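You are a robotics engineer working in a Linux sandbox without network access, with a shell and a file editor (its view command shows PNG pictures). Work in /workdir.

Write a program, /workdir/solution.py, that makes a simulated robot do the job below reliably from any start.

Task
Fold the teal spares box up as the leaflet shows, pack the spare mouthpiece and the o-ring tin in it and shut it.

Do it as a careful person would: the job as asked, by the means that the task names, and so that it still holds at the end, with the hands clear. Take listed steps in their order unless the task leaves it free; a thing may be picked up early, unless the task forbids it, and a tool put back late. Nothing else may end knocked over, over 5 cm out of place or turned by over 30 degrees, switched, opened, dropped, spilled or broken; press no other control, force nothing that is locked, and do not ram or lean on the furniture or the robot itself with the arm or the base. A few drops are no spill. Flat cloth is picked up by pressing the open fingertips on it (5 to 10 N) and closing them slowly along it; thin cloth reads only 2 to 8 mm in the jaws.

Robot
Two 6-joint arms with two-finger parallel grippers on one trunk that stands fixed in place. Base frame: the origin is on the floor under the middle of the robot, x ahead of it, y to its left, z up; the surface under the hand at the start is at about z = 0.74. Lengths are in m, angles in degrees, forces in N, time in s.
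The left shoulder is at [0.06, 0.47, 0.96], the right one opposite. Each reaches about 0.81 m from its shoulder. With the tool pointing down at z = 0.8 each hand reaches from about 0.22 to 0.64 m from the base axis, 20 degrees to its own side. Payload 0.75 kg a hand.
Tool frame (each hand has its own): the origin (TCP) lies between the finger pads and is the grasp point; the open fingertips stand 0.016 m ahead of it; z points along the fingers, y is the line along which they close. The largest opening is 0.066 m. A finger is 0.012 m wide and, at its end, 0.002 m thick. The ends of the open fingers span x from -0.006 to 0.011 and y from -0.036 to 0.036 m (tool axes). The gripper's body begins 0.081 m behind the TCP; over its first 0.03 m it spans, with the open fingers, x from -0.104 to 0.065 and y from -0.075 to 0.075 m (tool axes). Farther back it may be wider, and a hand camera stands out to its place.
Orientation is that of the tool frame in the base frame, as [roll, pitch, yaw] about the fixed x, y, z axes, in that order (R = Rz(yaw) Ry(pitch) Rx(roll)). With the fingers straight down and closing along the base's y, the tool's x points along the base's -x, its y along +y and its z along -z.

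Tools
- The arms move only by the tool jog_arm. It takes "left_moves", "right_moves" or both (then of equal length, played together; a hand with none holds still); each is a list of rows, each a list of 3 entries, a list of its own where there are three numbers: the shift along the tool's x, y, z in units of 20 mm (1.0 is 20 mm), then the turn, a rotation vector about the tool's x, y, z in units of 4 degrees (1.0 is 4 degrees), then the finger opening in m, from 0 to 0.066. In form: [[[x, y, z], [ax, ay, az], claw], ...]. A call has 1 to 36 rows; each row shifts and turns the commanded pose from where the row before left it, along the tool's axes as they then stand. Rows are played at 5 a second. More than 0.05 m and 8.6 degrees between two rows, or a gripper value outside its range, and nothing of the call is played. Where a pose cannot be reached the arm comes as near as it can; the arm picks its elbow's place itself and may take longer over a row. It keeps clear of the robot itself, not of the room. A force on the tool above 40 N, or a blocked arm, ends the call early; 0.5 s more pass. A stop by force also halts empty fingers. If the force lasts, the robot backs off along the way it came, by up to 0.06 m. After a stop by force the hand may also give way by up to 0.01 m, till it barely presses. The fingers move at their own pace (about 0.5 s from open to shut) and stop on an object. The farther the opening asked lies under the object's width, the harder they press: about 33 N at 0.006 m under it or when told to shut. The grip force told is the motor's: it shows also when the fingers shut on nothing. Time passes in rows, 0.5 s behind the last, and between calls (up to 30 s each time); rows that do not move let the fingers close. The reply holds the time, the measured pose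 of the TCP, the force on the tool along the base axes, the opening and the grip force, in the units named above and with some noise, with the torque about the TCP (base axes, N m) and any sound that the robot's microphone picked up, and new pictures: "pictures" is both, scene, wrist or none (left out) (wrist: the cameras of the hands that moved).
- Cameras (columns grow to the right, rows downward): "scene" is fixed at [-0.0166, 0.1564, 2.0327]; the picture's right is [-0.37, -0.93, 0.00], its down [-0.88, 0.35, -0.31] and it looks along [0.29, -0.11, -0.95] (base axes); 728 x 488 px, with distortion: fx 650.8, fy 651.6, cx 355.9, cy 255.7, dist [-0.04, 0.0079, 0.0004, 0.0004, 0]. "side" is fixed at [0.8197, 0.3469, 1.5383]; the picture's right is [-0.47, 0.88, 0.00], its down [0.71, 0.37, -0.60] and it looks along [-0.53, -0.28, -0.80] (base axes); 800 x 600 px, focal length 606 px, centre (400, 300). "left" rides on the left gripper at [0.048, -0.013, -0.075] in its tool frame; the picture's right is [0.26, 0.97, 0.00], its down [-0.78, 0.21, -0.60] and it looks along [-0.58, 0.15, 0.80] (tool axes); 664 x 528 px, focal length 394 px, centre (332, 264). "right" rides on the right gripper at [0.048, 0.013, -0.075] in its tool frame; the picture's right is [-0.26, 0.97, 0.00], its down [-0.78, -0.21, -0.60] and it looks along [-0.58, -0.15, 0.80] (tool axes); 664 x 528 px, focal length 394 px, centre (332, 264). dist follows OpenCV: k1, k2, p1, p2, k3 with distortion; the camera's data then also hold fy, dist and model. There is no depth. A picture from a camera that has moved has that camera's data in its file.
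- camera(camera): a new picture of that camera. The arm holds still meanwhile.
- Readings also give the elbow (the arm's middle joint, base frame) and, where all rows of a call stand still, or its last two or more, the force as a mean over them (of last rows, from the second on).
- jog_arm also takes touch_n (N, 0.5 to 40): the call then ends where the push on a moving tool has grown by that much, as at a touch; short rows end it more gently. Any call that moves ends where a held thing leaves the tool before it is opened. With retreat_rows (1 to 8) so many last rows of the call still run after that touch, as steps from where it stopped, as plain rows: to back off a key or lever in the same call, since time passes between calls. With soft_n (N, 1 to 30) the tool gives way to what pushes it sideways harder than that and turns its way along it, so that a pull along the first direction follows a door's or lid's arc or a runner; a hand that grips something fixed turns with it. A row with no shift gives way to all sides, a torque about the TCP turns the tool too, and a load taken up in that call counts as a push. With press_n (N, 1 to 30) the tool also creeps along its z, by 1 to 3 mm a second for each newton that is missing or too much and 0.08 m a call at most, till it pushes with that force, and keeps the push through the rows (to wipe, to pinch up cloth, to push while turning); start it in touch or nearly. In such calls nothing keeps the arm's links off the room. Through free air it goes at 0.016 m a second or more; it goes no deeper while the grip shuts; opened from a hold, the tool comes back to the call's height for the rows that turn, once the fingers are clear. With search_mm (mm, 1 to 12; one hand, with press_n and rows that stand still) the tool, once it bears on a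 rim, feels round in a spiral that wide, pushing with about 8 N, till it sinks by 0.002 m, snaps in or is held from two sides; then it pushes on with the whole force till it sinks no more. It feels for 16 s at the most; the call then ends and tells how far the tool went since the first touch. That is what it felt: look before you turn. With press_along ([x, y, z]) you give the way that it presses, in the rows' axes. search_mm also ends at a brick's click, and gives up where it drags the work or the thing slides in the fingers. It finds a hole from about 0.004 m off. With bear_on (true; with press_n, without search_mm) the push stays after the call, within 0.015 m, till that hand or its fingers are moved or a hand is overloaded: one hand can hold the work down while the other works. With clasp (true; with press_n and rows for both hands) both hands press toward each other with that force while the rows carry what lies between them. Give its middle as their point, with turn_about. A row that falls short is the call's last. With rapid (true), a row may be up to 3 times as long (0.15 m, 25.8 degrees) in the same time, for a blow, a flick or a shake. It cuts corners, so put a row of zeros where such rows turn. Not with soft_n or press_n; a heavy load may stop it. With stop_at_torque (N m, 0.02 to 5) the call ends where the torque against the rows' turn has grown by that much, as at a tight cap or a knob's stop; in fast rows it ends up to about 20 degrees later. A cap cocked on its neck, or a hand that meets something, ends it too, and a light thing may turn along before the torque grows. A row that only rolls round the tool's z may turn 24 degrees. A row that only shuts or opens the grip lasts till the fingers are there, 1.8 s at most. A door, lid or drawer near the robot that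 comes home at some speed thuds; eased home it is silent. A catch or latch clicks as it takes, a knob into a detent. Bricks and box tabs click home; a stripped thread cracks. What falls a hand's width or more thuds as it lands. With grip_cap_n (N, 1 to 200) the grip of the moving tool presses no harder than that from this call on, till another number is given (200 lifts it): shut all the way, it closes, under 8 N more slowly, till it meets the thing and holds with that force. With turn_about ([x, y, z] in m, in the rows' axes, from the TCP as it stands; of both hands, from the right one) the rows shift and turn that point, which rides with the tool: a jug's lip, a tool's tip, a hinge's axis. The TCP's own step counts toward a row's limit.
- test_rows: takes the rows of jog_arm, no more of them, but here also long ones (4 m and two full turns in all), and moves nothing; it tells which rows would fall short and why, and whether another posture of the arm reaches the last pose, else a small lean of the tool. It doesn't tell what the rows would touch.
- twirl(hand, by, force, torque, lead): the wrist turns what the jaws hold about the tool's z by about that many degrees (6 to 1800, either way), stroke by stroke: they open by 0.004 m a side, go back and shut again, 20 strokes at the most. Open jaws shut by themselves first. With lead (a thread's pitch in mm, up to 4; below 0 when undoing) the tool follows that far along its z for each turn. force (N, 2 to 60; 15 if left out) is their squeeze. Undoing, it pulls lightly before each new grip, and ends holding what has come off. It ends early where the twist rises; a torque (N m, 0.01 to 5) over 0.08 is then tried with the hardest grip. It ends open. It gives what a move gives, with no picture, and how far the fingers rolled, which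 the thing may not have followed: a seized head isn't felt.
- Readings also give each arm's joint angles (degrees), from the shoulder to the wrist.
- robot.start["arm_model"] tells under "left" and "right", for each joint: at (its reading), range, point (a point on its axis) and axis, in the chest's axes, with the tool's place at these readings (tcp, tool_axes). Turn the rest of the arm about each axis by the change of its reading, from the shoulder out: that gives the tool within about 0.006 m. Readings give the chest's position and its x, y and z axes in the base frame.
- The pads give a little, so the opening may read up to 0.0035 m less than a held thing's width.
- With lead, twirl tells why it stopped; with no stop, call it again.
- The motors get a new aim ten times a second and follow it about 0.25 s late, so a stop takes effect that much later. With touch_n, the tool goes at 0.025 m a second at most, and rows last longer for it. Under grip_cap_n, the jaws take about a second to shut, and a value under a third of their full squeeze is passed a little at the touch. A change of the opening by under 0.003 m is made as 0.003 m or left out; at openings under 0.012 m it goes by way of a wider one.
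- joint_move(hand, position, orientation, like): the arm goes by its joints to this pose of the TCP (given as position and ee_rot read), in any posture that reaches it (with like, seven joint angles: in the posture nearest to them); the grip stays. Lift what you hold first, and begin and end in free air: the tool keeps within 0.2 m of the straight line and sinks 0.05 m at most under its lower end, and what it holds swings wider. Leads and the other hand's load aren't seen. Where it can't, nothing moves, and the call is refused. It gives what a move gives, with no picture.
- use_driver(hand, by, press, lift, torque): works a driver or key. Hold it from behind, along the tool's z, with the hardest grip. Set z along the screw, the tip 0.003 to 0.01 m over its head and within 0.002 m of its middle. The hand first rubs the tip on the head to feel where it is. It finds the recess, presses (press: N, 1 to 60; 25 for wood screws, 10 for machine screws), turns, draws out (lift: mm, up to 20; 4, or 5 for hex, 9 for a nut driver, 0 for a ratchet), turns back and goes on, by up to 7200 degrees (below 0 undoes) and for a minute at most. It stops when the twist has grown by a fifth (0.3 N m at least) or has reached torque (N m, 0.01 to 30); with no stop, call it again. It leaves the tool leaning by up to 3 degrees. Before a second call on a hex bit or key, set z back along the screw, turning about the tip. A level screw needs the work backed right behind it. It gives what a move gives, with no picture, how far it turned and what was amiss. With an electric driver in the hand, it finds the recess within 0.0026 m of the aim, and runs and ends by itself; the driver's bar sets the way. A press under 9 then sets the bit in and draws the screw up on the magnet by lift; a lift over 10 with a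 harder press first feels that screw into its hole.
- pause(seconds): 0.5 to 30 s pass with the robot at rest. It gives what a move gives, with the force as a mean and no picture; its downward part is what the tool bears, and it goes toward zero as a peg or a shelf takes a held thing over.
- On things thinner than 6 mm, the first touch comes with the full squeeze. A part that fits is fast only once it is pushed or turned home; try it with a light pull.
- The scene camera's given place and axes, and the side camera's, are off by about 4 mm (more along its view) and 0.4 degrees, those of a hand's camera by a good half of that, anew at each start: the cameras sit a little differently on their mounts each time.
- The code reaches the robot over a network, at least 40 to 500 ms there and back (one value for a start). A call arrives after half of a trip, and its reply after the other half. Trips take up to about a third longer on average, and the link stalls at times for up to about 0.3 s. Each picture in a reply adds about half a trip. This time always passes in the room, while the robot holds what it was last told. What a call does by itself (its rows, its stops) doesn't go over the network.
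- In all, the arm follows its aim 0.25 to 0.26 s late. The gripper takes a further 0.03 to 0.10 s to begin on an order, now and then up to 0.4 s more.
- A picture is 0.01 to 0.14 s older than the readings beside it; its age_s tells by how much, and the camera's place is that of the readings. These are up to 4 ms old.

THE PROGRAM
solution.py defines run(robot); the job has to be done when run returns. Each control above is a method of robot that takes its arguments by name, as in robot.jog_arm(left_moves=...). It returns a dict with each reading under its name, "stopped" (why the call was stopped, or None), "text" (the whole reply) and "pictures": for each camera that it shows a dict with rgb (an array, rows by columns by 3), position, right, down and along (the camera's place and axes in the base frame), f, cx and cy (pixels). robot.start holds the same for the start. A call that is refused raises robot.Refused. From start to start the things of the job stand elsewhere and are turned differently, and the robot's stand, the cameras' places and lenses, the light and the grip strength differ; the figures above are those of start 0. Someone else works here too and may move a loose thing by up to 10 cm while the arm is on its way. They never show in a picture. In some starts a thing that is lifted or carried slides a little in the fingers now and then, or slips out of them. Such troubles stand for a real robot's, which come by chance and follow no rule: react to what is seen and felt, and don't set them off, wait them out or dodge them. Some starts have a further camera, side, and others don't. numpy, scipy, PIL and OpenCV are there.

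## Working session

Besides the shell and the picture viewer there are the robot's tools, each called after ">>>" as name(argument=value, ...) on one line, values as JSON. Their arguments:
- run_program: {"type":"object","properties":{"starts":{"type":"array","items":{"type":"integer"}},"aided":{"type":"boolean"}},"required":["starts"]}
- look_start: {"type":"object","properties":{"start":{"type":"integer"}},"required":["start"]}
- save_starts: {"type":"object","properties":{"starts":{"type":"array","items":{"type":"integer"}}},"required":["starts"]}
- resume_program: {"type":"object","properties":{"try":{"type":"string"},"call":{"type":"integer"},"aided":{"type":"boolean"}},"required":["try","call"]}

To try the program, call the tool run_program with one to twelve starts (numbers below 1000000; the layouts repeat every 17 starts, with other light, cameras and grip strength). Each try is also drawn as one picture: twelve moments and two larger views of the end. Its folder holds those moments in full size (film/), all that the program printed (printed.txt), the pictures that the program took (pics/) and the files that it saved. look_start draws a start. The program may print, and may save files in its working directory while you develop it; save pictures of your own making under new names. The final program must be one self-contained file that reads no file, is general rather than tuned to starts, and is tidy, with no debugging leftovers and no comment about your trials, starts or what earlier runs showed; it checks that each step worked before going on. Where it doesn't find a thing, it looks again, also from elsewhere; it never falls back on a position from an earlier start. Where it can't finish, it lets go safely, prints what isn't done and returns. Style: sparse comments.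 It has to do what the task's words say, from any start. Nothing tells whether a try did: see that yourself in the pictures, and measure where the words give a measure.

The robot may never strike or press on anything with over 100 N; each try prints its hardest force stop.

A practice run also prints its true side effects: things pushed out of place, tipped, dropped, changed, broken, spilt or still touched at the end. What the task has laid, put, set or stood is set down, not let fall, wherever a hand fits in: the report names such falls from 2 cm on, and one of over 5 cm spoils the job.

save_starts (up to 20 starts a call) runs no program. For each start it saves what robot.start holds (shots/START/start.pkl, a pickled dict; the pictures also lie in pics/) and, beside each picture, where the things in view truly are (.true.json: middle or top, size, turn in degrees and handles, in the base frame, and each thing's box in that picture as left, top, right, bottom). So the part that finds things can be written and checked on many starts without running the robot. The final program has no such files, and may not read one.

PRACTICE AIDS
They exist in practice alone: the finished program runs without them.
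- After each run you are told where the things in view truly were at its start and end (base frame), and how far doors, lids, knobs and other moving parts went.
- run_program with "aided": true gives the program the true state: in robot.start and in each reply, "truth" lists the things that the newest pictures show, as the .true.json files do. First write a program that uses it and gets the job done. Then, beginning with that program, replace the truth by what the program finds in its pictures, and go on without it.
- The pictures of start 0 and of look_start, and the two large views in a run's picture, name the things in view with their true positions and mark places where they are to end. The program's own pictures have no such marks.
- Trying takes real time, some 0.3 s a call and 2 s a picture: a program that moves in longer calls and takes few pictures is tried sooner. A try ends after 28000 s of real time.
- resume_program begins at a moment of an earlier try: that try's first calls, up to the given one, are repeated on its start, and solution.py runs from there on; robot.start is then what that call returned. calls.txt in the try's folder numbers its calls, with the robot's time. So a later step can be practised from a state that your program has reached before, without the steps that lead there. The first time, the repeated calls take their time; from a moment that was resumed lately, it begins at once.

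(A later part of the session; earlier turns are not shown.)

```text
truly, at the end (base frame, m): teal spares box middle [0.35, -0.01, 0.741], turned -2.0 degrees; spare mouthpiece middle [0.303, -0.008, 0.751], turned 85.0 degrees; teal spares box inside top [0.35, -0.009, 0.742], turned -2.0 degrees; o-ring tin middle [0.384, -0.009, 0.75], turned -74.0 degrees; teal spares box wall top middle [0.348, -0.068, 0.795], turned to 91.9 degrees (shut 90.0, open 0.0); teal spares box front wall middle [0.348, -0.07, 0.768], turned to 89.5 degrees (shut 90.0, open 0.0); teal spares box lid flap middle [0.348, -0.062, 0.771], turned to 87.1 degrees (shut 90.0, open 0.0); teal spares box inner wall middle [0.348, -0.065, 0.768], turned to 87.3 degrees (shut 90.0, open 0.0); teal spares box right front ear middle [0.4, -0.07, 0.768], turned to 89.6 degrees (shut 90.0, open 0.0); teal spares box left front ear middle [0.296, -0.066, 0.768], turned to 89.6 degrees (shut 90.0, open 0.0); teal spares box lid middle [0.35, -0.005, 0.794], turned to 92.7 degrees (shut 90.0, open 0.0); teal spares box right lid wing middle [0.428, -0.011, 0.774], turned to 90.1 degrees (shut 90.0, open 0.0); teal spares box left lid wing middle [0.273, -0.005, 0.774], turned to 90.0 degrees (shut 90.0, open 0.0); teal spares box right side middle [0.431, -0.013, 0.768], turned to 89.7 degrees (shut 90.0, open 0.0); teal spares box left side middle [0.269, -0.007, 0.768], turned to 89.6 degrees (shut 90.0, open 0.0); teal spares box back wall middle [0.352, 0.05, 0.768], turned to 87.8 degrees (shut 90.0, open 0.0)
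truly, parts that move: teal spares box lid turns from 90 (shut) to 0 (open) degrees: -0 at the start, -0.3 to 92.8 on the way, 92.7 at the end; teal spares box left lid wing turns from 90 (shut) to 0 (open) degrees: 0 at the start, 0 to 152.1 on the way, 90 at the end; teal spares box lid flap turns from 90 (shut) to 0 (open) degrees: -0 at the start, -13 to 124.7 on the way, 87.1 at the end; teal spares box back wall turns from 90 (shut) to 0 (open) degrees: -0 at the start, -1.2 to 90.5 on the way, 87.8 at the end; teal spares box left back ear turns from 90 (shut) to 0 (open) degrees: 0 at the start, -27.7 to 150.1 on the way, 89.5 at the end; teal spares box right lid wing turns from 90 (shut) to 0 (open) degrees: 0 at the start, 0 to 152.3 on the way, 90.1 at the end; teal spares box inner wall turns from 90 (shut) to 0 (open) degrees: -0 at the start, -0 to 107.6 on the way, 87.3 at the end; teal spares box wall top turns from 90 (shut) to 0 (open) degrees: -0 at the start, -0.7 to 101.8 on the way, 91.9 at the end
pack the mouthpiece: the mouthpiece slipped from the fingers
The box is folded, packed and shut.
retries: ['fold a side wall x2', 'slide the blank into reach x2', 'latch the front wall x2', 'pack the mouthpiece x2'] calls 505 pics 134 real 1630s cpu 70s 13:19:53

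start 63: the program ran to its end; ended at 1043 s after 478 calls; force stops 0; side effects: none; picture: runs/080_start63/film.png
truly, at the start (base frame, m): teal spares box middle [0.297, -0.043, 0.741], turned 15.0 degrees; spare mouthpiece middle [0.33, 0.246, 0.749], turned 24.0 degrees; teal spares box inside top [0.297, -0.042, 0.742], turned 15.0 degrees; o-ring tin middle [0.354, -0.313, 0.748], turned -114.0 degrees; teal spares box inner wall middle [0.334, -0.183, 0.741], turned to -0.0 degrees (shut 90.0, open 0.0); teal spares box wall top middle [0.327, -0.155, 0.741], turned to -0.0 degrees (shut 90.0, open 0.0); teal spares box front wall middle [0.319, -0.127, 0.741], turned to -0.0 degrees (shut 90.0, open 0.0); teal spares box right front ear middle [0.423, -0.1, 0.741], turned to -0.0 degrees (shut 90.0, open 0.0); teal spares box left front ear middle [0.215, -0.154, 0.741], turned to -0.0 degrees (shut 90.0, open 0.0); teal spares box right lid wing middle [0.348, 0.149, 0.741], turned to 0.0 degrees (shut 90.0, open 0.0); teal spares box right side middle [0.402, -0.016, 0.741], turned to -0.0 degrees (shut 90.0, open 0.0); spares box leaflet middle [0.619, -0.101, 0.873], turned -98.0 degrees; teal spares box right back ear middle [0.38, 0.067, 0.741], turned to 0.0 degrees (shut 90.0, open 0.0); teal spares box lid middle [0.255, 0.121, 0.741], turned to -0.0 degrees (shut 90.0, open 0.0); teal spares box back wall middle [0.276, 0.041, 0.741], turned to -0.0 degrees (shut 90.0, open 0.0); teal spares box lid flap middle [0.235, 0.198, 0.741], turned to -0.0 degrees (shut 90.0, open 0.0)
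truly, at the end (base frame, m): teal spares box middle [0.353, -0.013, 0.741], turned -2.0 degrees; spare mouthpiece middle [0.325, -0.01, 0.751], turned 89.0 degrees; o-ring tin middle [0.386, -0.012, 0.75], turned -117.0 degrees; teal spares box wall top middle [0.351, -0.071, 0.795], turned to 90.1 degrees (shut 90.0, open 0.0); teal spares box front wall middle [0.351, -0.073, 0.768], turned to 89.5 degrees (shut 90.0, open 0.0); teal spares box inner wall middle [0.351, -0.068, 0.768], turned to 89.1 degrees (shut 90.0, open 0.0); teal spares box lid flap middle [0.351, -0.064, 0.77], turned to 86.6 degrees (shut 90.0, open 0.0); teal spares box right front ear middle [0.402, -0.073, 0.768], turned to 89.6 degrees (shut 90.0, open 0.0); teal spares box left front ear middle [0.299, -0.068, 0.768], turned to 89.6 degrees (shut 90.0, open 0.0); teal spares box lid middle [0.353, -0.008, 0.794], turned to 93.3 degrees (shut 90.0, open 0.0); teal spares box right lid wing middle [0.431, -0.013, 0.774], turned to 89.2 degrees (shut 90.0, open 0.0); teal spares box right side middle [0.434, -0.016, 0.768], turned to 89.6 degrees (shut 90.0, open 0.0); teal spares box left lid wing middle [0.276, -0.007, 0.774], turned to 90.5 degrees (shut 90.0, open 0.0); teal spares box left side middle [0.272, -0.01, 0.768], turned to 89.7 degrees (shut 90.0, open 0.0); teal spares box back wall middle [0.355, 0.047, 0.768], turned to 87.8 degrees (shut 90.0, open 0.0); teal spares box right back ear middle [0.407, 0.042, 0.768], turned to 89.5 degrees (shut 90.0, open 0.0)
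truly, parts that move: teal spares box inner wall turns from 90 (shut) to 0 (open) degrees: -0 at the start, -0 to 107.6 on the way, 89.1 at the end; teal spares box wall top turns from 90 (shut) to 0 (open) degrees: -0 at the start, -0.7 to 101.7 on the way, 90.1 at the end; teal spares box front wall turns from 90 (shut) to 0 (open) degrees: -0 at the start, -1.8 to 90.4 on the way, 89.5 at the end; teal spares box right front ear turns from 90 (shut) to 0 (open) degrees: -0 at the start, -20.6 to 151 on the way, 89.6 at the end; teal spares box left front ear turns from 90 (shut) to 0 (open) degrees: -0 at the start, -27.7 to 150.3 on the way, 89.6 at the end; teal spares box right lid wing turns from 90 (shut) to 0 (open) degrees: 0 at the start, 0 to 150.8 on the way, 89.2 at the end; teal spares box right side turns from 90 (shut) to 0 (open) degrees: -0 at the start, -0 to 146.6 on the way, 89.6 at the end; teal spares box right back ear turns from 90 (shut) to 0 (open) degrees: 0 at the start, -20.5 to 151.1 on the way, 89.5 at the end
The box is folded, packed and shut.
retries: ['latch the front wall x2', 'raise the back wall x2'] calls 478 pics 123 real 1715s cpu 71s 13:19:53

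start 64: the program ran to its end; ended at 962 s after 482 calls; force stops 0; side effects: none; picture: runs/080_start64/film.png
truly, at the start (base frame, m): teal spares box middle [0.41, -0.109, 0.741], turned 21.0 degrees; spare mouthpiece middle [0.427, 0.206, 0.749], turned 29.0 degrees; teal spares box inside top [0.41, -0.108, 0.742], turned 21.0 degrees; o-ring tin middle [0.426, -0.336, 0.748], turned -95.0 degrees; teal spares box lid flap middle [0.323, 0.124, 0.741], turned to -0.0 degrees (shut 90.0, open 0.0); teal spares box lid middle [0.351, 0.05, 0.741], turned to -0.0 degrees (shut 90.0, open 0.0); teal spares box right lid wing middle [0.441, 0.087, 0.741], turned to 0.0 degrees (shut 90.0, open 0.0); teal spares box left side middle [0.309, -0.147, 0.741], turned to -0.0 degrees (shut 90.0, open 0.0); teal spares box left front ear middle [0.34, -0.228, 0.741], turned to -0.0 degrees (shut 90.0, open 0.0); teal spares box left lid wing middle [0.258, 0.018, 0.741], turned to 0.0 degrees (shut 90.0, open 0.0); teal spares box back wall middle [0.38, -0.028, 0.741], turned to -0.0 degrees (shut 90.0, open 0.0); teal spares box left back ear middle [0.279, -0.066, 0.741], turned to 0.0 degrees (shut 90.0, open 0.0); teal spares box front wall middle [0.441, -0.19, 0.741], turned to -0.0 degrees (shut 90.0, open 0.0); teal spares box right back ear middle [0.481, 0.009, 0.741], turned to 0.0 degrees (shut 90.0, open 0.0); teal spares box wall top middle [0.451, -0.218, 0.741], turned to -0.0 degrees (shut 90.0, open 0.0); teal spares box inner wall middle [0.461, -0.245, 0.741], turned to -0.0 degrees (shut 90.0, open 0.0)
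truly, at the end (base frame, m): teal spares box middle [0.355, -0.013, 0.741], turned -2.0 degrees; spare mouthpiece middle [0.329, -0.009, 0.751], turned 89.0 degrees; teal spares box inside top [0.355, -0.011, 0.742], turned -2.0 degrees; o-ring tin middle [0.391, -0.013, 0.75], turned -97.0 degrees; teal spares box wall top middle [0.353, -0.07, 0.795], turned to 90.3 degrees (shut 90.0, open 0.0); teal spares box front wall middle [0.353, -0.072, 0.768], turned to 89.5 degrees (shut 90.0, open 0.0); teal spares box inner wall middle [0.353, -0.067, 0.768], turned to 89.0 degrees (shut 90.0, open 0.0); teal spares box lid flap middle [0.353, -0.064, 0.77], turned to 86.6 degrees (shut 90.0, open 0.0); teal spares box right front ear middle [0.405, -0.071, 0.768], turned to 89.6 degrees (shut 90.0, open 0.0); teal spares box left front ear middle [0.301, -0.069, 0.768], turned to 89.6 degrees (shut 90.0, open 0.0); teal spares box lid middle [0.355, -0.007, 0.794], turned to 93.3 degrees (shut 90.0, open 0.0); teal spares box right lid wing middle [0.432, -0.012, 0.774], turned to 89.7 degrees (shut 90.0, open 0.0); teal spares box right side middle [0.436, -0.015, 0.768], turned to 89.9 degrees (shut 90.0, open 0.0); teal spares box left lid wing middle [0.277, -0.008, 0.774], turned to 90.9 degrees (shut 90.0, open 0.0); teal spares box left side middle [0.274, -0.01, 0.768], turned to 89.9 degrees (shut 90.0, open 0.0); teal spares box back wall middle [0.356, 0.048, 0.768], turned to 87.8 degrees (shut 90.0, open 0.0)
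truly, parts that move: teal spares box lid flap turns from 90 (shut) to 0 (open) degrees: -0 at the start, -17.3 to 122.2 on the way, 86.6 at the end; teal spares box lid turns from 90 (shut) to 0 (open) degrees: -0 at the start, -0.4 to 93.3 on the way, 93.3 at the end; teal spares box right lid wing turns from 90 (shut) to 0 (open) degrees: 0 at the start, 0 to 151.3 on the way, 89.7 at the end; teal spares box left side turns from 90 (shut) to 0 (open) degrees: -0 at the start, -0 to 149.9 on the way, 89.9 at the end; teal spares box left front ear turns from 90 (shut) to 0 (open) degrees: -0 at the start, -27.7 to 150 on the way, 89.6 at the end; teal spares box left lid wing turns from 90 (shut) to 0 (open) degrees: 0 at the start, 0 to 153.2 on the way, 90.9 at the end; teal spares box back wall turns from 90 (shut) to 0 (open) degrees: -0 at the start, -1 to 90.5 on the way, 87.8 at the end; teal spares box left back ear turns from 90 (shut) to 0 (open) degrees: 0 at the start, -27.7 to 149.6 on the way, 89.5 at the end
The box is folded, packed and shut.
retries: ['slide the blank into reach x3', 'latch the front wall x2'] calls 482 pics 126 real 1684s cpu 68s 13:19:21

start 65: the program ran to its end; ended at 1006 s after 524 calls; force stops 0; side effects: none; picture: runs/080_start65/film.png
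truly, at the start (base frame, m): teal spares box middle [0.396, -0.089, 0.741], turned 9.0 degrees; spare mouthpiece middle [0.394, 0.241, 0.749], turned 2.0 degrees; teal spares box inside top [0.396, -0.088, 0.742], turned 9.0 degrees; o-ring tin middle [0.451, -0.318, 0.748], turned -84.0 degrees; teal spares box inner wall middle [0.417, -0.232, 0.741], turned to -0.0 degrees (shut 90.0, open 0.0); teal spares box wall top middle [0.413, -0.204, 0.741], turned to -0.0 degrees (shut 90.0, open 0.0); teal spares box front wall middle [0.409, -0.175, 0.741], turned to -0.0 degrees (shut 90.0, open 0.0); teal spares box right front ear middle [0.515, -0.158, 0.741], turned to -0.0 degrees (shut 90.0, open 0.0); teal spares box left lid wing middle [0.274, 0.067, 0.741], turned to 0.0 degrees (shut 90.0, open 0.0); teal spares box left front ear middle [0.302, -0.191, 0.741], turned to -0.0 degrees (shut 90.0, open 0.0); teal spares box lid middle [0.37, 0.079, 0.741], turned to -0.0 degrees (shut 90.0, open 0.0); teal spares box left back ear middle [0.276, -0.02, 0.741], turned to 0.0 degrees (shut 90.0, open 0.0); teal spares box lid flap middle [0.359, 0.157, 0.741], turned to -0.0 degrees (shut 90.0, open 0.0); blue hose middle [0.552, -0.455, 0.744]; teal spares box back wall middle [0.383, -0.003, 0.741], turned to -0.0 degrees (shut 90.0, open 0.0); teal spares box right side middle [0.503, -0.073, 0.741], turned to -0.0 degrees (shut 90.0, open 0.0)
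truly, at the end (base frame, m): teal spares box middle [0.347, -0.011, 0.741], turned -1.0 degrees; spare mouthpiece middle [0.322, -0.008, 0.751], turned 89.0 degrees; teal spares box inside top [0.347, -0.01, 0.742], turned -1.0 degrees; o-ring tin middle [0.382, -0.009, 0.75], turned -84.0 degrees; teal spares box wall top middle [0.347, -0.069, 0.795], turned to 90.2 degrees (shut 90.0, open 0.0); teal spares box front wall middle [0.347, -0.071, 0.768], turned to 89.5 degrees (shut 90.0, open 0.0); teal spares box inner wall middle [0.347, -0.066, 0.768], turned to 89.1 degrees (shut 90.0, open 0.0); teal spares box lid flap middle [0.347, -0.062, 0.771], turned to 87.0 degrees (shut 90.0, open 0.0); teal spares box right front ear middle [0.398, -0.069, 0.768], turned to 89.6 degrees (shut 90.0, open 0.0); teal spares box left front ear middle [0.295, -0.068, 0.768], turned to 89.6 degrees (shut 90.0, open 0.0); teal spares box lid middle [0.347, -0.005, 0.794], turned to 92.8 degrees (shut 90.0, open 0.0); teal spares box right lid wing middle [0.425, -0.009, 0.774], turned to 89.3 degrees (shut 90.0, open 0.0); teal spares box left lid wing middle [0.27, -0.007, 0.774], turned to 89.6 degrees (shut 90.0, open 0.0); teal spares box right side middle [0.428, -0.012, 0.768], turned to 89.5 degrees (shut 90.0, open 0.0); teal spares box left side middle [0.266, -0.01, 0.768], turned to 89.9 degrees (shut 90.0, open 0.0); teal spares box back wall middle [0.348, 0.05, 0.768], turned to 87.8 degrees (shut 90.0, open 0.0)
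truly, parts that move: teal spares box inner wall turns from 90 (shut) to 0 (open) degrees: -0 at the start, -0 to 106.7 on the way, 89.1 at the end; teal spares box wall top turns from 90 (shut) to 0 (open) degrees: -0 at the start, -0.7 to 101.8 on the way, 90.2 at the end; teal spares box front wall turns from 90 (shut) to 0 (open) degrees: -0 at the start, -2.2 to 90.5 on the way, 89.5 at the end; teal spares box right front ear turns from 90 (shut) to 0 (open) degrees: -0 at the start, -21.4 to 150 on the way, 89.6 at the end; teal spares box left lid wing turns from 90 (shut) to 0 (open) degrees: 0 at the start, -0.3 to 151.8 on the way, 89.6 at the end; teal spares box left front ear turns from 90 (shut) to 0 (open) degrees: -0 at the start, -29 to 149.6 on the way, 89.6 at the end; teal spares box lid turns from 90 (shut) to 0 (open) degrees: -0 at the start, -0.3 to 93 on the way, 92.8 at the end; teal spares box left back ear turns from 90 (shut) to 0 (open) degrees: 0 at the start, -28.9 to 150.2 on the way, 89.5 at the end
set the mouthpiece aside: the mouthpiece was missed
The box is folded, packed and shut.
retries: ['set the mouthpiece aside x2', 'slide the blank into reach x2', 'latch the front wall x2', 'raise the back wall x2'] calls 524 pics 136 real 1695s cpu 69s 13:19:54

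start 66: the program ran to its end; ended at 1024 s after 538 calls; force stops 0; side effects: none; picture: runs/080_start66/film.png
truly, at the start (base frame, m): teal spares box middle [0.435, -0.048, 0.741], turned 20.0 degrees; spare mouthpiece middle [0.43, 0.289, 0.749], turned -27.0 degrees; teal spares box inside top [0.435, -0.047, 0.742], turned 20.0 degrees; o-ring tin middle [0.47, -0.265, 0.748], turned -90.0 degrees; teal spares box left side middle [0.334, -0.086, 0.741], turned to -0.0 degrees (shut 90.0, open 0.0); teal spares box left front ear middle [0.364, -0.167, 0.741], turned to -0.0 degrees (shut 90.0, open 0.0); teal spares box lid middle [0.376, 0.111, 0.741], turned to -0.0 degrees (shut 90.0, open 0.0); teal spares box left lid wing middle [0.284, 0.08, 0.741], turned to 0.0 degrees (shut 90.0, open 0.0); teal spares box lid flap middle [0.349, 0.185, 0.741], turned to -0.0 degrees (shut 90.0, open 0.0); teal spares box back wall middle [0.405, 0.033, 0.741], turned to -0.0 degrees (shut 90.0, open 0.0); teal spares box left back ear middle [0.304, -0.005, 0.741], turned to 0.0 degrees (shut 90.0, open 0.0); teal spares box front wall middle [0.465, -0.13, 0.741], turned to -0.0 degrees (shut 90.0, open 0.0); teal spares box wall top middle [0.475, -0.157, 0.741], turned to -0.0 degrees (shut 90.0, open 0.0); teal spares box right lid wing middle [0.466, 0.148, 0.741], turned to 0.0 degrees (shut 90.0, open 0.0); teal spares box inner wall middle [0.485, -0.184, 0.741], turned to -0.0 degrees (shut 90.0, open 0.0); teal spares box right back ear middle [0.506, 0.07, 0.741], turned to 0.0 degrees (shut 90.0, open 0.0)
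truly, at the end (base frame, m): teal spares box middle [0.345, -0.01, 0.741], turned -1.0 degrees; spare mouthpiece middle [0.31, -0.007, 0.751], turned 88.0 degrees; teal spares box inside top [0.345, -0.009, 0.742], turned -1.0 degrees; o-ring tin middle [0.379, -0.007, 0.75], turned -94.0 degrees; teal spares box wall top middle [0.344, -0.067, 0.795], turned to 89.5 degrees (shut 90.0, open 0.0); teal spares box front wall middle [0.344, -0.07, 0.768], turned to 89.5 degrees (shut 90.0, open 0.0); teal spares box lid flap middle [0.344, -0.061, 0.771], turned to 87.4 degrees (shut 90.0, open 0.0); teal spares box inner wall middle [0.344, -0.064, 0.768], turned to 89.8 degrees (shut 90.0, open 0.0); teal spares box right front ear middle [0.396, -0.068, 0.768], turned to 89.6 degrees (shut 90.0, open 0.0); teal spares box left front ear middle [0.292, -0.066, 0.768], turned to 89.6 degrees (shut 90.0, open 0.0); teal spares box lid middle [0.345, -0.004, 0.795], turned to 92.5 degrees (shut 90.0, open 0.0); teal spares box right lid wing middle [0.423, -0.009, 0.775], turned to 89.8 degrees (shut 90.0, open 0.0); teal spares box right side middle [0.426, -0.011, 0.768], turned to 89.5 degrees (shut 90.0, open 0.0); teal spares box left lid wing middle [0.268, -0.006, 0.775], turned to 90.1 degrees (shut 90.0, open 0.0); teal spares box left side middle [0.264, -0.008, 0.768], turned to 89.6 degrees (shut 90.0, open 0.0); teal spares box back wall middle [0.346, 0.051, 0.768], turned to 87.8 degrees (shut 90.0, open 0.0)
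truly, parts that move: teal spares box left side turns from 90 (shut) to 0 (open) degrees: -0 at the start, -0 to 148.6 on the way, 89.6 at the end; teal spares box left front ear turns from 90 (shut) to 0 (open) degrees: -0 at the start, -26.4 to 150.2 on the way, 89.6 at the end; teal spares box lid turns from 90 (shut) to 0 (open) degrees: -0 at the start, -0.3 to 92.9 on the way, 92.5 at the end; teal spares box left lid wing turns from 90 (shut) to 0 (open) degrees: 0 at the start, 0 to 152 on the way, 90.1 at the end; teal spares box lid flap turns from 90 (shut) to 0 (open) degrees: -0 at the start, -12.2 to 127.4 on the way, 87.4 at the end; teal spares box back wall turns from 90 (shut) to 0 (open) degrees: -0 at the start, -1.4 to 90.5 on the way, 87.8 at the end; teal spares box left back ear turns from 90 (shut) to 0 (open) degrees: 0 at the start, -26.4 to 149.6 on the way, 89.5 at the end; teal spares box front wall turns from 90 (shut) to 0 (open) degrees: -0 at the start, -1.5 to 90.5 on the way, 89.5 at the end
slide the blank into reach: the box was not recognised
pack the tin: the tin slipped from the fingers
The box is folded, packed and shut.
retries: ['slide the blank into reach x4', 'latch the front wall x2', 'pack the tin x2'] calls 538 pics 139 real 1751s cpu 72s 13:19:20

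start 67: the program ran to its end; ended at 1010 s after 484 calls; force stops 0; side effects: none; picture: runs/080_start67/film.png
truly, at the start (base frame, m): teal spares box middle [0.336, -0.025, 0.741], turned -3.0 degrees; spare mouthpiece middle [0.355, 0.301, 0.749], turned 17.0 degrees; teal spares box inside top [0.336, -0.023, 0.742], turned -3.0 degrees; o-ring tin middle [0.282, -0.252, 0.748], turned -129.0 degrees; teal spares box lid flap middle [0.349, 0.224, 0.741], turned to -0.0 degrees (shut 90.0, open 0.0); teal spares box lid middle [0.345, 0.145, 0.741], turned to -0.0 degrees (shut 90.0, open 0.0); teal spares box right lid wing middle [0.442, 0.143, 0.741], turned to 0.0 degrees (shut 90.0, open 0.0); teal spares box left lid wing middle [0.248, 0.153, 0.741], turned to 0.0 degrees (shut 90.0, open 0.0); teal spares box back wall middle [0.341, 0.062, 0.741], turned to -0.0 degrees (shut 90.0, open 0.0); teal spares box right back ear middle [0.448, 0.056, 0.741], turned to 0.0 degrees (shut 90.0, open 0.0); teal spares box left back ear middle [0.233, 0.067, 0.741], turned to 0.0 degrees (shut 90.0, open 0.0); teal spares box wall top middle [0.33, -0.141, 0.741], turned to -0.0 degrees (shut 90.0, open 0.0); teal spares box inner wall middle [0.329, -0.17, 0.741], turned to -0.0 degrees (shut 90.0, open 0.0); spares box leaflet middle [0.64, 0.107, 0.873], turned -98.0 degrees; teal spares box front wall middle [0.332, -0.111, 0.741], turned to -0.0 degrees (shut 90.0, open 0.0); teal spares box left front ear middle [0.224, -0.105, 0.741], turned to -0.0 degrees (shut 90.0, open 0.0)
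truly, at the end (base frame, m): teal spares box middle [0.353, -0.015, 0.741], turned -2.0 degrees; spare mouthpiece middle [0.327, -0.012, 0.751], turned 89.0 degrees; teal spares box inside top [0.353, -0.013, 0.742], turned -2.0 degrees; o-ring tin middle [0.39, -0.014, 0.75], turned -130.0 degrees; teal spares box wall top middle [0.351, -0.072, 0.795], turned to 89.8 degrees (shut 90.0, open 0.0); teal spares box front wall middle [0.351, -0.074, 0.768], turned to 89.5 degrees (shut 90.0, open 0.0); teal spares box inner wall middle [0.351, -0.069, 0.768], turned to 89.4 degrees (shut 90.0, open 0.0); teal spares box lid flap middle [0.351, -0.066, 0.77], turned to 86.9 degrees (shut 90.0, open 0.0); teal spares box left front ear middle [0.299, -0.07, 0.768], turned to 89.6 degrees (shut 90.0, open 0.0); teal spares box right front ear middle [0.403, -0.074, 0.768], turned to 89.6 degrees (shut 90.0, open 0.0); teal spares box lid middle [0.353, -0.009, 0.794], turned to 93.0 degrees (shut 90.0, open 0.0); teal spares box left lid wing middle [0.276, -0.009, 0.774], turned to 89.7 degrees (shut 90.0, open 0.0); teal spares box right lid wing middle [0.431, -0.015, 0.774], turned to 89.6 degrees (shut 90.0, open 0.0); teal spares box left side middle [0.272, -0.011, 0.768], turned to 89.5 degrees (shut 90.0, open 0.0); teal spares box right side middle [0.434, -0.018, 0.768], turned to 89.6 degrees (shut 90.0, open 0.0); teal spares box back wall middle [0.356, 0.046, 0.768], turned to 87.8 degrees (shut 90.0, open 0.0)
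truly, parts that move: teal spares box lid flap turns from 90 (shut) to 0 (open) degrees: -0 at the start, -13.8 to 120.3 on the way, 86.9 at the end; teal spares box lid turns from 90 (shut) to 0 (open) degrees: -0 at the start, -0.3 to 93 on the way, 93 at the end; teal spares box right lid wing turns from 90 (shut) to 0 (open) degrees: 0 at the start, 0 to 151.7 on the way, 89.6 at the end; teal spares box left lid wing turns from 90 (shut) to 0 (open) degrees: 0 at the start, 0 to 152 on the way, 89.7 at the end; teal spares box back wall turns from 90 (shut) to 0 (open) degrees: -0 at the start, -1.1 to 90.5 on the way, 87.8 at the end; teal spares box right back ear turns from 90 (shut) to 0 (open) degrees: 0 at the start, -25.3 to 151.1 on the way, 89.5 at the end; teal spares box left back ear turns from 90 (shut) to 0 (open) degrees: 0 at the start, -23.7 to 150 on the way, 89.5 at the end; teal spares box wall top turns from 90 (shut) to 0 (open) degrees: -0 at the start, -0.7 to 98.6 on the way, 89.8 at the end
The box is folded, packed and shut.
retries: ['slide the blank into reach x2', 'fold a side wall x2', 'latch the front wall x2'] calls 484 pics 126 real 1709s cpu 64s 13:19:20

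start 68: the program ran to its end; ended at 958 s after 490 calls; force stops 0; side effects: none; picture: runs/080_start68/film.png
truly, at the start (base frame, m): teal spares box middle [0.359, -0.031, 0.741], turned -12.0 degrees; spare mouthpiece middle [0.379, 0.291, 0.749], turned 10.0 degrees; teal spares box inside top [0.359, -0.029, 0.742], turned -12.0 degrees; o-ring tin middle [0.393, -0.251, 0.748], turned -88.0 degrees; teal spares box right front ear middle [0.446, -0.138, 0.741], turned to -0.0 degrees (shut 90.0, open 0.0); teal spares box wall top middle [0.334, -0.144, 0.741], turned to -0.0 degrees (shut 90.0, open 0.0); teal spares box front wall middle [0.341, -0.115, 0.741], turned to -0.0 degrees (shut 90.0, open 0.0); teal spares box inner wall middle [0.328, -0.172, 0.741], turned to -0.0 degrees (shut 90.0, open 0.0); teal spares box lid flap middle [0.412, 0.212, 0.741], turned to -0.0 degrees (shut 90.0, open 0.0); teal spares box lid middle [0.395, 0.135, 0.741], turned to -0.0 degrees (shut 90.0, open 0.0); teal spares box left lid wing middle [0.301, 0.159, 0.741], turned to 0.0 degrees (shut 90.0, open 0.0); teal spares box right side middle [0.465, -0.054, 0.741], turned to -0.0 degrees (shut 90.0, open 0.0); teal spares box right lid wing middle [0.491, 0.118, 0.741], turned to 0.0 degrees (shut 90.0, open 0.0); teal spares box back wall middle [0.378, 0.054, 0.741], turned to -0.0 degrees (shut 90.0, open 0.0); teal spares box left front ear middle [0.235, -0.092, 0.741], turned to -0.0 degrees (shut 90.0, open 0.0); teal spares box left back ear middle [0.272, 0.076, 0.741], turned to 0.0 degrees (shut 90.0, open 0.0)
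truly, at the end (base frame, m): teal spares box middle [0.36, -0.004, 0.741], turned -2.0 degrees; spare mouthpiece middle [0.333, 0.0, 0.751], turned 91.0 degrees; teal spares box inside top [0.36, -0.003, 0.742], turned -2.0 degrees; o-ring tin middle [0.395, -0.003, 0.75], turned -91.0 degrees; teal spares box wall top middle [0.358, -0.062, 0.795], turned to 90.4 degrees (shut 90.0, open 0.0); teal spares box front wall middle [0.358, -0.064, 0.768], turned to 89.5 degrees (shut 90.0, open 0.0); teal spares box lid flap middle [0.358, -0.056, 0.771], turned to 87.1 degrees (shut 90.0, open 0.0); teal spares box inner wall middle [0.358, -0.059, 0.768], turned to 88.8 degrees (shut 90.0, open 0.0); teal spares box right front ear middle [0.41, -0.063, 0.768], turned to 89.6 degrees (shut 90.0, open 0.0); teal spares box left front ear middle [0.306, -0.06, 0.768], turned to 89.6 degrees (shut 90.0, open 0.0); teal spares box lid middle [0.36, 0.001, 0.794], turned to 92.8 degrees (shut 90.0, open 0.0); teal spares box right lid wing middle [0.437, -0.004, 0.774], turned to 89.7 degrees (shut 90.0, open 0.0); teal spares box left lid wing middle [0.282, 0.001, 0.774], turned to 89.9 degrees (shut 90.0, open 0.0); teal spares box right side middle [0.441, -0.007, 0.768], turned to 89.7 degrees (shut 90.0, open 0.0); teal spares box left side middle [0.279, -0.002, 0.768], turned to 89.9 degrees (shut 90.0, open 0.0); teal spares box back wall middle [0.361, 0.056, 0.768], turned to 87.8 degrees (shut 90.0, open 0.0)
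truly, parts that move: teal spares box right front ear turns from 90 (shut) to 0 (open) degrees: -0 at the start, -20.1 to 148.1 on the way, 89.6 at the end; teal spares box wall top turns from 90 (shut) to 0 (open) degrees: -0 at the start, -0.8 to 100.7 on the way, 90.4 at the end; teal spares box front wall turns from 90 (shut) to 0 (open) degrees: -0 at the start, -0.3 to 90.5 on the way, 89.5 at the end; teal spares box inner wall turns from 90 (shut) to 0 (open) degrees: -0 at the start, -0 to 106.9 on the way, 88.8 at the end; teal spares box lid flap turns from 90 (shut) to 0 (open) degrees: -0 at the start, -14.2 to 129.9 on the way, 87.1 at the end; teal spares box lid turns from 90 (shut) to 0 (open) degrees: -0 at the start, -0.3 to 92.8 on the way, 92.8 at the end; teal spares box left lid wing turns from 90 (shut) to 0 (open) degrees: 0 at the start, 0 to 152.1 on the way, 89.9 at the end; teal spares box right side turns from 90 (shut) to 0 (open) degrees: -0 at the start, -0 to 146.5 on the way, 89.7 at the end
The box is folded, packed and shut.
retries: ['slide the blank into reach x2', 'latch the front wall x2'] calls 490 pics 127 real 1599s cpu 55s 13:19:55

start 69: the program ran to its end; ended at 1109 s after 458 calls; force stops 0; side effects: none; picture: runs/080_start69/film.png
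truly, at the start (base frame, m): teal spares box middle [0.298, 0.014, 0.741], turned 23.0 degrees; spare mouthpiece middle [0.315, 0.303, 0.749], turned 6.0 degrees; teal spares box inside top [0.297, 0.015, 0.742], turned 23.0 degrees; o-ring tin middle [0.345, -0.228, 0.748], turned -112.0 degrees; teal spares box front wall middle [0.332, -0.065, 0.741], turned to -0.0 degrees (shut 90.0, open 0.0); teal spares box left front ear middle [0.233, -0.108, 0.741], turned to -0.0 degrees (shut 90.0, open 0.0); teal spares box wall top middle [0.344, -0.092, 0.741], turned to -0.0 degrees (shut 90.0, open 0.0); teal spares box left side middle [0.198, -0.029, 0.741], turned to -0.0 degrees (shut 90.0, open 0.0); teal spares box inner wall middle [0.355, -0.119, 0.741], turned to -0.0 degrees (shut 90.0, open 0.0); teal spares box right back ear middle [0.362, 0.136, 0.741], turned to 0.0 degrees (shut 90.0, open 0.0); teal spares box right lid wing middle [0.319, 0.212, 0.741], turned to 0.0 degrees (shut 90.0, open 0.0); teal spares box right front ear middle [0.431, -0.022, 0.741], turned to -0.0 degrees (shut 90.0, open 0.0); teal spares box back wall middle [0.263, 0.094, 0.741], turned to -0.0 degrees (shut 90.0, open 0.0); teal spares box right side middle [0.397, 0.057, 0.741], turned to -0.0 degrees (shut 90.0, open 0.0); teal spares box left back ear middle [0.165, 0.051, 0.741], turned to 0.0 degrees (shut 90.0, open 0.0); teal spares box lid middle [0.23, 0.17, 0.741], turned to -0.0 degrees (shut 90.0, open 0.0)
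truly, at the end (base frame, m): teal spares box middle [0.343, -0.01, 0.741], turned -1.0 degrees; spare mouthpiece middle [0.318, -0.006, 0.751], turned 91.0 degrees; teal spares box inside top [0.343, -0.009, 0.742], turned -1.0 degrees; o-ring tin middle [0.378, -0.008, 0.75], turned -113.0 degrees; teal spares box wall top middle [0.342, -0.068, 0.795], turned to 89.8 degrees (shut 90.0, open 0.0); teal spares box front wall middle [0.342, -0.07, 0.768], turned to 89.5 degrees (shut 90.0, open 0.0); teal spares box inner wall middle [0.342, -0.065, 0.768], turned to 89.6 degrees (shut 90.0, open 0.0); teal spares box lid flap middle [0.342, -0.062, 0.766], turned to 86.0 degrees (shut 90.0, open 0.0); teal spares box right front ear middle [0.394, -0.069, 0.768], turned to 89.6 degrees (shut 90.0, open 0.0); teal spares box left front ear middle [0.291, -0.067, 0.768], turned to 89.6 degrees (shut 90.0, open 0.0); teal spares box lid middle [0.343, -0.006, 0.792], turned to 93.8 degrees (shut 90.0, open 0.0); teal spares box right lid wing middle [0.421, -0.01, 0.772], turned to 89.3 degrees (shut 90.0, open 0.0); teal spares box right side middle [0.424, -0.012, 0.768], turned to 89.5 degrees (shut 90.0, open 0.0); teal spares box left side middle [0.262, -0.009, 0.768], turned to 89.9 degrees (shut 90.0, open 0.0); teal spares box back wall middle [0.344, 0.05, 0.768], turned to 89.3 degrees (shut 90.0, open 0.0); teal spares box right back ear middle [0.397, 0.046, 0.768], turned to 89.6 degrees (shut 90.0, open 0.0)
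truly, parts that move: teal spares box front wall turns from 90 (shut) to 0 (open) degrees: -0 at the start, -3.5 to 90.4 on the way, 89.5 at the end; teal spares box left front ear turns from 90 (shut) to 0 (open) degrees: -0 at the start, -27.7 to 149.7 on the way, 89.6 at the end; teal spares box wall top turns from 90 (shut) to 0 (open) degrees: -0 at the start, -0.7 to 101.5 on the way, 89.8 at the end; teal spares box left side turns from 90 (shut) to 0 (open) degrees: -0 at the start, -0 to 149.9 on the way, 89.9 at the end; teal spares box inner wall turns from 90 (shut) to 0 (open) degrees: -0 at the start, -0 to 107.2 on the way, 89.6 at the end; teal spares box right back ear turns from 90 (shut) to 0 (open) degrees: 0 at the start, -25.9 to 149.4 on the way, 89.6 at the end; teal spares box right lid wing turns from 90 (shut) to 0 (open) degrees: 0 at the start, 0 to 152 on the way, 89.3 at the end; teal spares box right front ear turns from 90 (shut) to 0 (open) degrees: -0 at the start, -25.9 to 150.8 on the way, 89.6 at the end
The box is folded, packed and shut.
retries: ['latch the front wall x2'] calls 458 pics 119 real 1708s cpu 59s 13:20:28

start 70: the program ran to its end; ended at 955 s after 499 calls; force stops 0; side effects: none; picture: runs/080_start70/film.png
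truly, at the start (base frame, m): teal spares box middle [0.277, 0.1, 0.741], turned -23.0 degrees; spare mouthpiece middle [0.32, 0.405, 0.749], turned 0.0 degrees; teal spares box inside top [0.277, 0.101, 0.742], turned -23.0 degrees; o-ring tin middle [0.325, -0.131, 0.748], turned -89.0 degrees; teal spares box front wall middle [0.243, 0.02, 0.741], turned to -0.0 degrees (shut 90.0, open 0.0); teal spares box wall top middle [0.232, -0.007, 0.741], turned to -0.0 degrees (shut 90.0, open 0.0); teal spares box right front ear middle [0.343, -0.021, 0.741], turned to -0.0 degrees (shut 90.0, open 0.0); teal spares box inner wall middle [0.221, -0.034, 0.741], turned to -0.0 degrees (shut 90.0, open 0.0); teal spares box right side middle [0.377, 0.058, 0.741], turned to -0.0 degrees (shut 90.0, open 0.0); teal spares box left front ear middle [0.144, 0.062, 0.741], turned to -0.0 degrees (shut 90.0, open 0.0); teal spares box back wall middle [0.31, 0.18, 0.741], turned to -0.0 degrees (shut 90.0, open 0.0); teal spares box lid flap middle [0.373, 0.329, 0.741], turned to -0.0 degrees (shut 90.0, open 0.0); teal spares box left side middle [0.177, 0.142, 0.741], turned to -0.0 degrees (shut 90.0, open 0.0); teal spares box right back ear middle [0.409, 0.138, 0.741], turned to 0.0 degrees (shut 90.0, open 0.0); teal spares box lid middle [0.342, 0.257, 0.741], turned to -0.0 degrees (shut 90.0, open 0.0); teal spares box right lid wing middle [0.434, 0.222, 0.741], turned to 0.0 degrees (shut 90.0, open 0.0)
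truly, at the end (base frame, m): teal spares box middle [0.346, -0.003, 0.741], turned -1.0 degrees; spare mouthpiece middle [0.316, 0.0, 0.751], turned 89.0 degrees; teal spares box inside top [0.346, -0.001, 0.742], turned -1.0 degrees; o-ring tin middle [0.382, -0.002, 0.75], turned -90.0 degrees; teal spares box wall top middle [0.345, -0.06, 0.795], turned to 90.8 degrees (shut 90.0, open 0.0); teal spares box front wall middle [0.345, -0.062, 0.768], turned to 89.5 degrees (shut 90.0, open 0.0); teal spares box inner wall middle [0.345, -0.057, 0.768], turned to 88.5 degrees (shut 90.0, open 0.0); teal spares box lid flap middle [0.345, -0.054, 0.767], turned to 85.3 degrees (shut 90.0, open 0.0); teal spares box right front ear middle [0.397, -0.061, 0.768], turned to 89.6 degrees (shut 90.0, open 0.0); teal spares box left front ear middle [0.293, -0.059, 0.768], turned to 89.6 degrees (shut 90.0, open 0.0); teal spares box lid middle [0.346, 0.003, 0.793], turned to 94.6 degrees (shut 90.0, open 0.0); teal spares box right lid wing middle [0.424, -0.001, 0.772], turned to 89.7 degrees (shut 90.0, open 0.0); teal spares box left lid wing middle [0.268, 0.002, 0.772], turned to 89.6 degrees (shut 90.0, open 0.0); teal spares box right side middle [0.427, -0.004, 0.768], turned to 89.8 degrees (shut 90.0, open 0.0); teal spares box left side middle [0.265, -0.001, 0.768], turned to 89.8 degrees (shut 90.0, open 0.0); teal spares box back wall middle [0.347, 0.058, 0.768], turned to 87.9 degrees (shut 90.0, open 0.0)
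truly, parts that move: teal spares box front wall turns from 90 (shut) to 0 (open) degrees: -0 at the start, -0.8 to 90.4 on the way, 89.5 at the end; teal spares box wall top turns from 90 (shut) to 0 (open) degrees: -0 at the start, -0.8 to 99 on the way, 90.8 at the end; teal spares box right front ear turns from 90 (shut) to 0 (open) degrees: -0 at the start, -24.2 to 149.3 on the way, 89.6 at the end; teal spares box inner wall turns from 90 (shut) to 0 (open) degrees: -0 at the start, -0.7 to 104 on the way, 88.5 at the end; teal spares box right side turns from 90 (shut) to 0 (open) degrees: -0 at the start, -0 to 147.8 on the way, 89.8 at the end; teal spares box left front ear turns from 90 (shut) to 0 (open) degrees: -0 at the start, -26.3 to 150 on the way, 89.6 at the end; teal spares box back wall turns from 90 (shut) to 0 (open) degrees: -0 at the start, -1.1 to 90.5 on the way, 87.9 at the end; teal spares box lid flap turns from 90 (shut) to 0 (open) degrees: -0 at the start, -17 to 118.4 on the way, 85.3 at the end
The box is folded, packed and shut.
retries: ['lift a side wall x2', 'fold a side wall x2', 'slide the blank into reach x2', 'latch the front wall x2'] calls 499 pics 129 real 1605s cpu 67s 13:20:28

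start 71: the program ran to its end; ended at 969 s after 504 calls; force stops 0; side effects: none; picture: runs/080_start71/film.png
truly, at the start (base frame, m): teal spares box middle [0.377, -0.002, 0.741], turned 25.0 degrees; spare mouthpiece middle [0.377, 0.295, 0.749], turned -4.0 degrees; teal spares box inside top [0.377, -0.001, 0.742], turned 25.0 degrees; o-ring tin middle [0.372, -0.233, 0.748], turned -104.0 degrees; teal spares box left front ear middle [0.317, -0.126, 0.741], turned to -0.0 degrees (shut 90.0, open 0.0); teal spares box right lid wing middle [0.393, 0.196, 0.741], turned to 0.0 degrees (shut 90.0, open 0.0); teal spares box lid middle [0.306, 0.152, 0.741], turned to -0.0 degrees (shut 90.0, open 0.0); teal spares box left side middle [0.28, -0.048, 0.741], turned to -0.0 degrees (shut 90.0, open 0.0); teal spares box front wall middle [0.414, -0.081, 0.741], turned to -0.0 degrees (shut 90.0, open 0.0); teal spares box right back ear middle [0.439, 0.122, 0.741], turned to 0.0 degrees (shut 90.0, open 0.0); teal spares box wall top middle [0.427, -0.107, 0.741], turned to -0.0 degrees (shut 90.0, open 0.0); teal spares box inner wall middle [0.439, -0.133, 0.741], turned to -0.0 degrees (shut 90.0, open 0.0); teal spares box lid flap middle [0.272, 0.223, 0.741], turned to -0.0 degrees (shut 90.0, open 0.0); teal spares box back wall middle [0.341, 0.077, 0.741], turned to -0.0 degrees (shut 90.0, open 0.0); teal spares box right side middle [0.475, 0.044, 0.741], turned to -0.0 degrees (shut 90.0, open 0.0); teal spares box left lid wing middle [0.216, 0.113, 0.741], turned to 0.0 degrees (shut 90.0, open 0.0)
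truly, at the end (base frame, m): teal spares box middle [0.349, -0.002, 0.741], turned 0.0 degrees; spare mouthpiece middle [0.32, 0.0, 0.751], turned 89.0 degrees; teal spares box inside top [0.349, -0.001, 0.742], turned 0.0 degrees; o-ring tin middle [0.383, 0.002, 0.75], turned -105.0 degrees; teal spares box wall top middle [0.348, -0.059, 0.795], turned to 93.1 degrees (shut 90.0, open 0.0); teal spares box front wall middle [0.348, -0.062, 0.768], turned to 89.5 degrees (shut 90.0, open 0.0); teal spares box lid flap middle [0.348, -0.053, 0.771], turned to 86.9 degrees (shut 90.0, open 0.0); teal spares box inner wall middle [0.348, -0.057, 0.768], turned to 86.1 degrees (shut 90.0, open 0.0); teal spares box right front ear middle [0.4, -0.059, 0.768], turned to 89.6 degrees (shut 90.0, open 0.0); teal spares box left front ear middle [0.297, -0.059, 0.768], turned to 89.6 degrees (shut 90.0, open 0.0); teal spares box lid middle [0.349, 0.004, 0.794], turned to 93.0 degrees (shut 90.0, open 0.0); teal spares box right lid wing middle [0.426, 0.0, 0.774], turned to 89.6 degrees (shut 90.0, open 0.0); teal spares box left lid wing middle [0.271, 0.001, 0.774], turned to 90.7 degrees (shut 90.0, open 0.0); teal spares box right side middle [0.43, -0.002, 0.768], turned to 89.8 degrees (shut 90.0, open 0.0); teal spares box left side middle [0.268, -0.002, 0.768], turned to 89.9 degrees (shut 90.0, open 0.0); teal spares box back wall middle [0.349, 0.059, 0.768], turned to 87.8 degrees (shut 90.0, open 0.0)
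truly, parts that move: teal spares box left front ear turns from 90 (shut) to 0 (open) degrees: -0 at the start, -27.7 to 150.1 on the way, 89.6 at the end; teal spares box right lid wing turns from 90 (shut) to 0 (open) degrees: 0 at the start, 0 to 151.6 on the way, 89.6 at the end; teal spares box lid turns from 90 (shut) to 0 (open) degrees: -0 at the start, -0.4 to 93 on the way, 93 at the end; teal spares box left side turns from 90 (shut) to 0 (open) degrees: -0 at the start, -0 to 149.8 on the way, 89.9 at the end; teal spares box front wall turns from 90 (shut) to 0 (open) degrees: -0 at the start, -1.6 to 90.5 on the way, 89.5 at the end; teal spares box right back ear turns from 90 (shut) to 0 (open) degrees: 0 at the start, -26.4 to 150.6 on the way, 89.5 at the end; teal spares box wall top turns from 90 (shut) to 0 (open) degrees: -0 at the start, -0.8 to 101.5 on the way, 93.1 at the end; teal spares box inner wall turns from 90 (shut) to 0 (open) degrees: -0 at the start, -0 to 108.6 on the way, 86.1 at the end
pack the mouthpiece: the mouthpiece was missed
The box is folded, packed and shut.
retries: ['slide the blank into reach x2', 'latch the front wall x2', 'pack the mouthpiece x2'] calls 504 pics 130 real 1689s cpu 66s 13:19:21
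```

```bash
cd /workdir; for s in 61 66 64; do echo == $s; awk '/MARK STEP 1/,/MARK STEP 3/' runs/080_start$s/log.txt | grep -v "survey\|lift_edge\|fold " | cut -c1-150 | head -24; done; grep -c FORCE runs/080_*/log.txt | tr '\n' ' '; grep -h "FAIL \|REFUSED" runs/080_*/log.txt | cut -c1-200
```

```text
== 61
MARK STEP 1 49
#53 stage s [425 -92 -12.3] e(-1.2 -4.2 -0.0) n1 257/1
#62 > lrs [381 -10 23.3] e(-1.7 -3.8 -0.1) n1 482/5
MARK slide the blank into reach 62
#102 > ls [381 -10 23.3] e(-1.3 -3.6 -0.0) S+7 n2 271/13
MARK lift a side wall 102
#117 > lrs [382 -9 23.3] e(-1.3 -3.9 -0.0) S+88 F+-7 B+-7 n8 466/28
   #123 FORCE move [ 4.1  5.4 26.2] [0.8 0.9 1.7]
   #124 FORCE move [ 4.2  4.8 26.6] [-2.  -1.4  2.5]
#131 > rs [382 -10 23.1] e(-1.3 -4.2 0.1) S-18 n2 161/13
MARK lift a side wall 131
#146 > lrs [382 -11 23.1] e(-1.5 -4.1 0.0) S-90 F--12 B--12 n8 484/26
MARK STEP 2 146
#150 stage s [382 -11 23.1] e(-1.7 -4.3 -0.0) n1 104/1
#159 > lrs [362 -5 13.3] e(-2.4 -4.3 -0.2) S-86(+1) n5 377/63
#163 stage s [362 -5 13.4] e(3.6 -2.5 1.0) n3 75/17
#172 > lrs [358 -7 9.0] e(-2.5 -3.5 -0.2) n5 390/49
#176 stage s [358 -7 9.0] e(3.1 -2.3 1.1) n3 76/19
#185 > lrs [349 -6 6.4] e(-2.3 -3.8 -0.2) n5 403/46
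#189 stage s [349 -6 6.3] e(2.7 -3.1 1.0) n3 86/20
#198 > lrs [351 -6 3.0] e(-2.4 -4.0 -0.2) n5 439/56
MARK slide the blank into reach 198
#215 > lrs [352 -7 2.9] e(-2.6 -3.9 -0.2) F+87 n7 404/61
#233 > lrs [350 -6 2.5] e(-2.3 -4.5 -0.3) S-89 F-88(-2) n7 432/46
== 66
MARK STEP 1 49
#53 stage s [435 -48 20.3] e(2.9 0.0 0.3) n1 203/2
#62 > lrs [379 -15 23.7] e(2.1 0.3 0.3) n1 510/5
MARK slide the blank into reach 62
#102 > ls [380 -15 23.7] e(1.7 0.5 0.1) S+10 n2 279/10
MARK lift a side wall 102
#117 > lrs [380 -15 23.6] e(2.0 0.4 0.2) S+88 F+-8 B+-8 n8 442/30
#131 > rs [380 -15 23.7] e(1.8 0.4 0.0) S-13 n2 177/29
MARK lift a side wall 131
   #137 FORCE move [ 2.9  5.9 28.6] [1.  0.7 1.5]
#146 > lrs [380 -16 23.3] e(2.2 0.8 0.1) S-88 F--10 B--10 n8 444/30
MARK STEP 2 146
#150 stage s [380 -16 23.3] e(3.8 1.5 -0.0) n1 59/10
#159 > lrs [356 -10 11.4] e(1.5 0.2 0.0) n5 442/51
#163 FAIL stage s [356 -10 11.4] e(1.5 0.2 0.0) n6 60/39
#163 FAILED slide the blank into reach the box was not recognised
#175 > lrs [356 -10 11.4] e(1.4 0.4 0.1) n5 421/58
#179 FAIL stage s [356 -10 11.4] e(1.4 0.3 0.1) n6 59/38
#188 > lrs [351 -11 5.8] e(0.8 0.2 0.1) n5 428/49
#192 stage s [351 -11 5.7] e(6.4 1.6 1.5) n3 62/17
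#201 > lrs [342 -11 1.9] e(1.1 0.4 0.0) n5 432/54
MARK slide the blank into reach 201
#218 > lrs [342 -11 1.9] e(1.1 0.1 -0.0) F+88 n7 413/58
#236 > lrs [341 -11 1.2] e(1.2 0.1 0.1) F-88 n3 442/60
== 64
MARK STEP 1 49
#53 stage s [410 -109 20.5] e(-3.7 3.5 -0.1) n1 244/2
#62 > lrs [381 -20 25.5] e(-4.2 3.4 -0.2) n1 573/5
MARK slide the blank into reach 62
#102 > ls [381 -20 25.4] e(-4.2 3.4 -0.2) S+10 n2 281/7
MARK lift a side wall 102
#117 > lrs [382 -20 25.5] e(-4.6 3.2 -0.2) S+88 F+-8 B+-8 n8 542/30
#131 > rs [381 -20 25.3] e(-4.2 2.7 -0.1) S-11 n2 306/19
MARK lift a side wall 131
#146 > lrs [381 -20 25.5] e(-4.6 2.4 -0.4) S-89 F--12 B--12 n8 459/36
MARK STEP 2 146
#150 stage s [381 -20 25.4] e(-4.7 2.4 -0.4) n1 125/2
#159 > lrs [364 -12 9.2] e(-5.4 2.5 -0.4) n5 472/35
#163 stage s [364 -12 9.2] e(-5.3 2.5 -0.3) n1 160/0
#172 > lrs [357 -18 5.4] e(-5.8 2.7 -0.3) n5 472/31
#176 stage s [357 -18 5.5] e(-5.5 2.7 -0.3) n1 145/4
#185 > lrs [355 -14 2.1] e(-5.9 2.4 -0.4) n5 482/33
MARK slide the blank into reach 185
#202 > lrs [356 -14 2.5] e(-5.7 2.1 -0.3) F+89 n3 441/40
#220 > lrs [356 -13 2.5] e(-5.9 2.2 -0.3) IW0(+2) F-88 n3 474/48
#237 > lrs [357 -14 2.1] e(-5.8 2.3 -0.3) B+89(+2) n3 474/51
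#255 > lrs [357 -13 2.2] e(-5.8 2.2 -0.4) IW0(+2) B-88(+1) n3 496/56
MARK STEP 3 255
runs/080_start60/log.txt:0 runs/080_start61/log.txt:7 runs/080_start62/log.txt:0 runs/080_start63/log.txt:0 runs/080_start64/log.txt:0 runs/080_start65/log.txt:1 runs/080_start66/log.txt:3 runs/080_start67/log.txt:1 runs/080_start68/log.txt:0 runs/080_start69/log.txt:3 runs/080_start70/log.txt:1 runs/080_start71/log.txt:4 #163 FAIL stage s [356 -10 11.4] e(1.5 0.2 0.0) n6 60/39
#179 FAIL stage s [356 -10 11.4] e(1.4 0.3 0.1) n6 59/38
```

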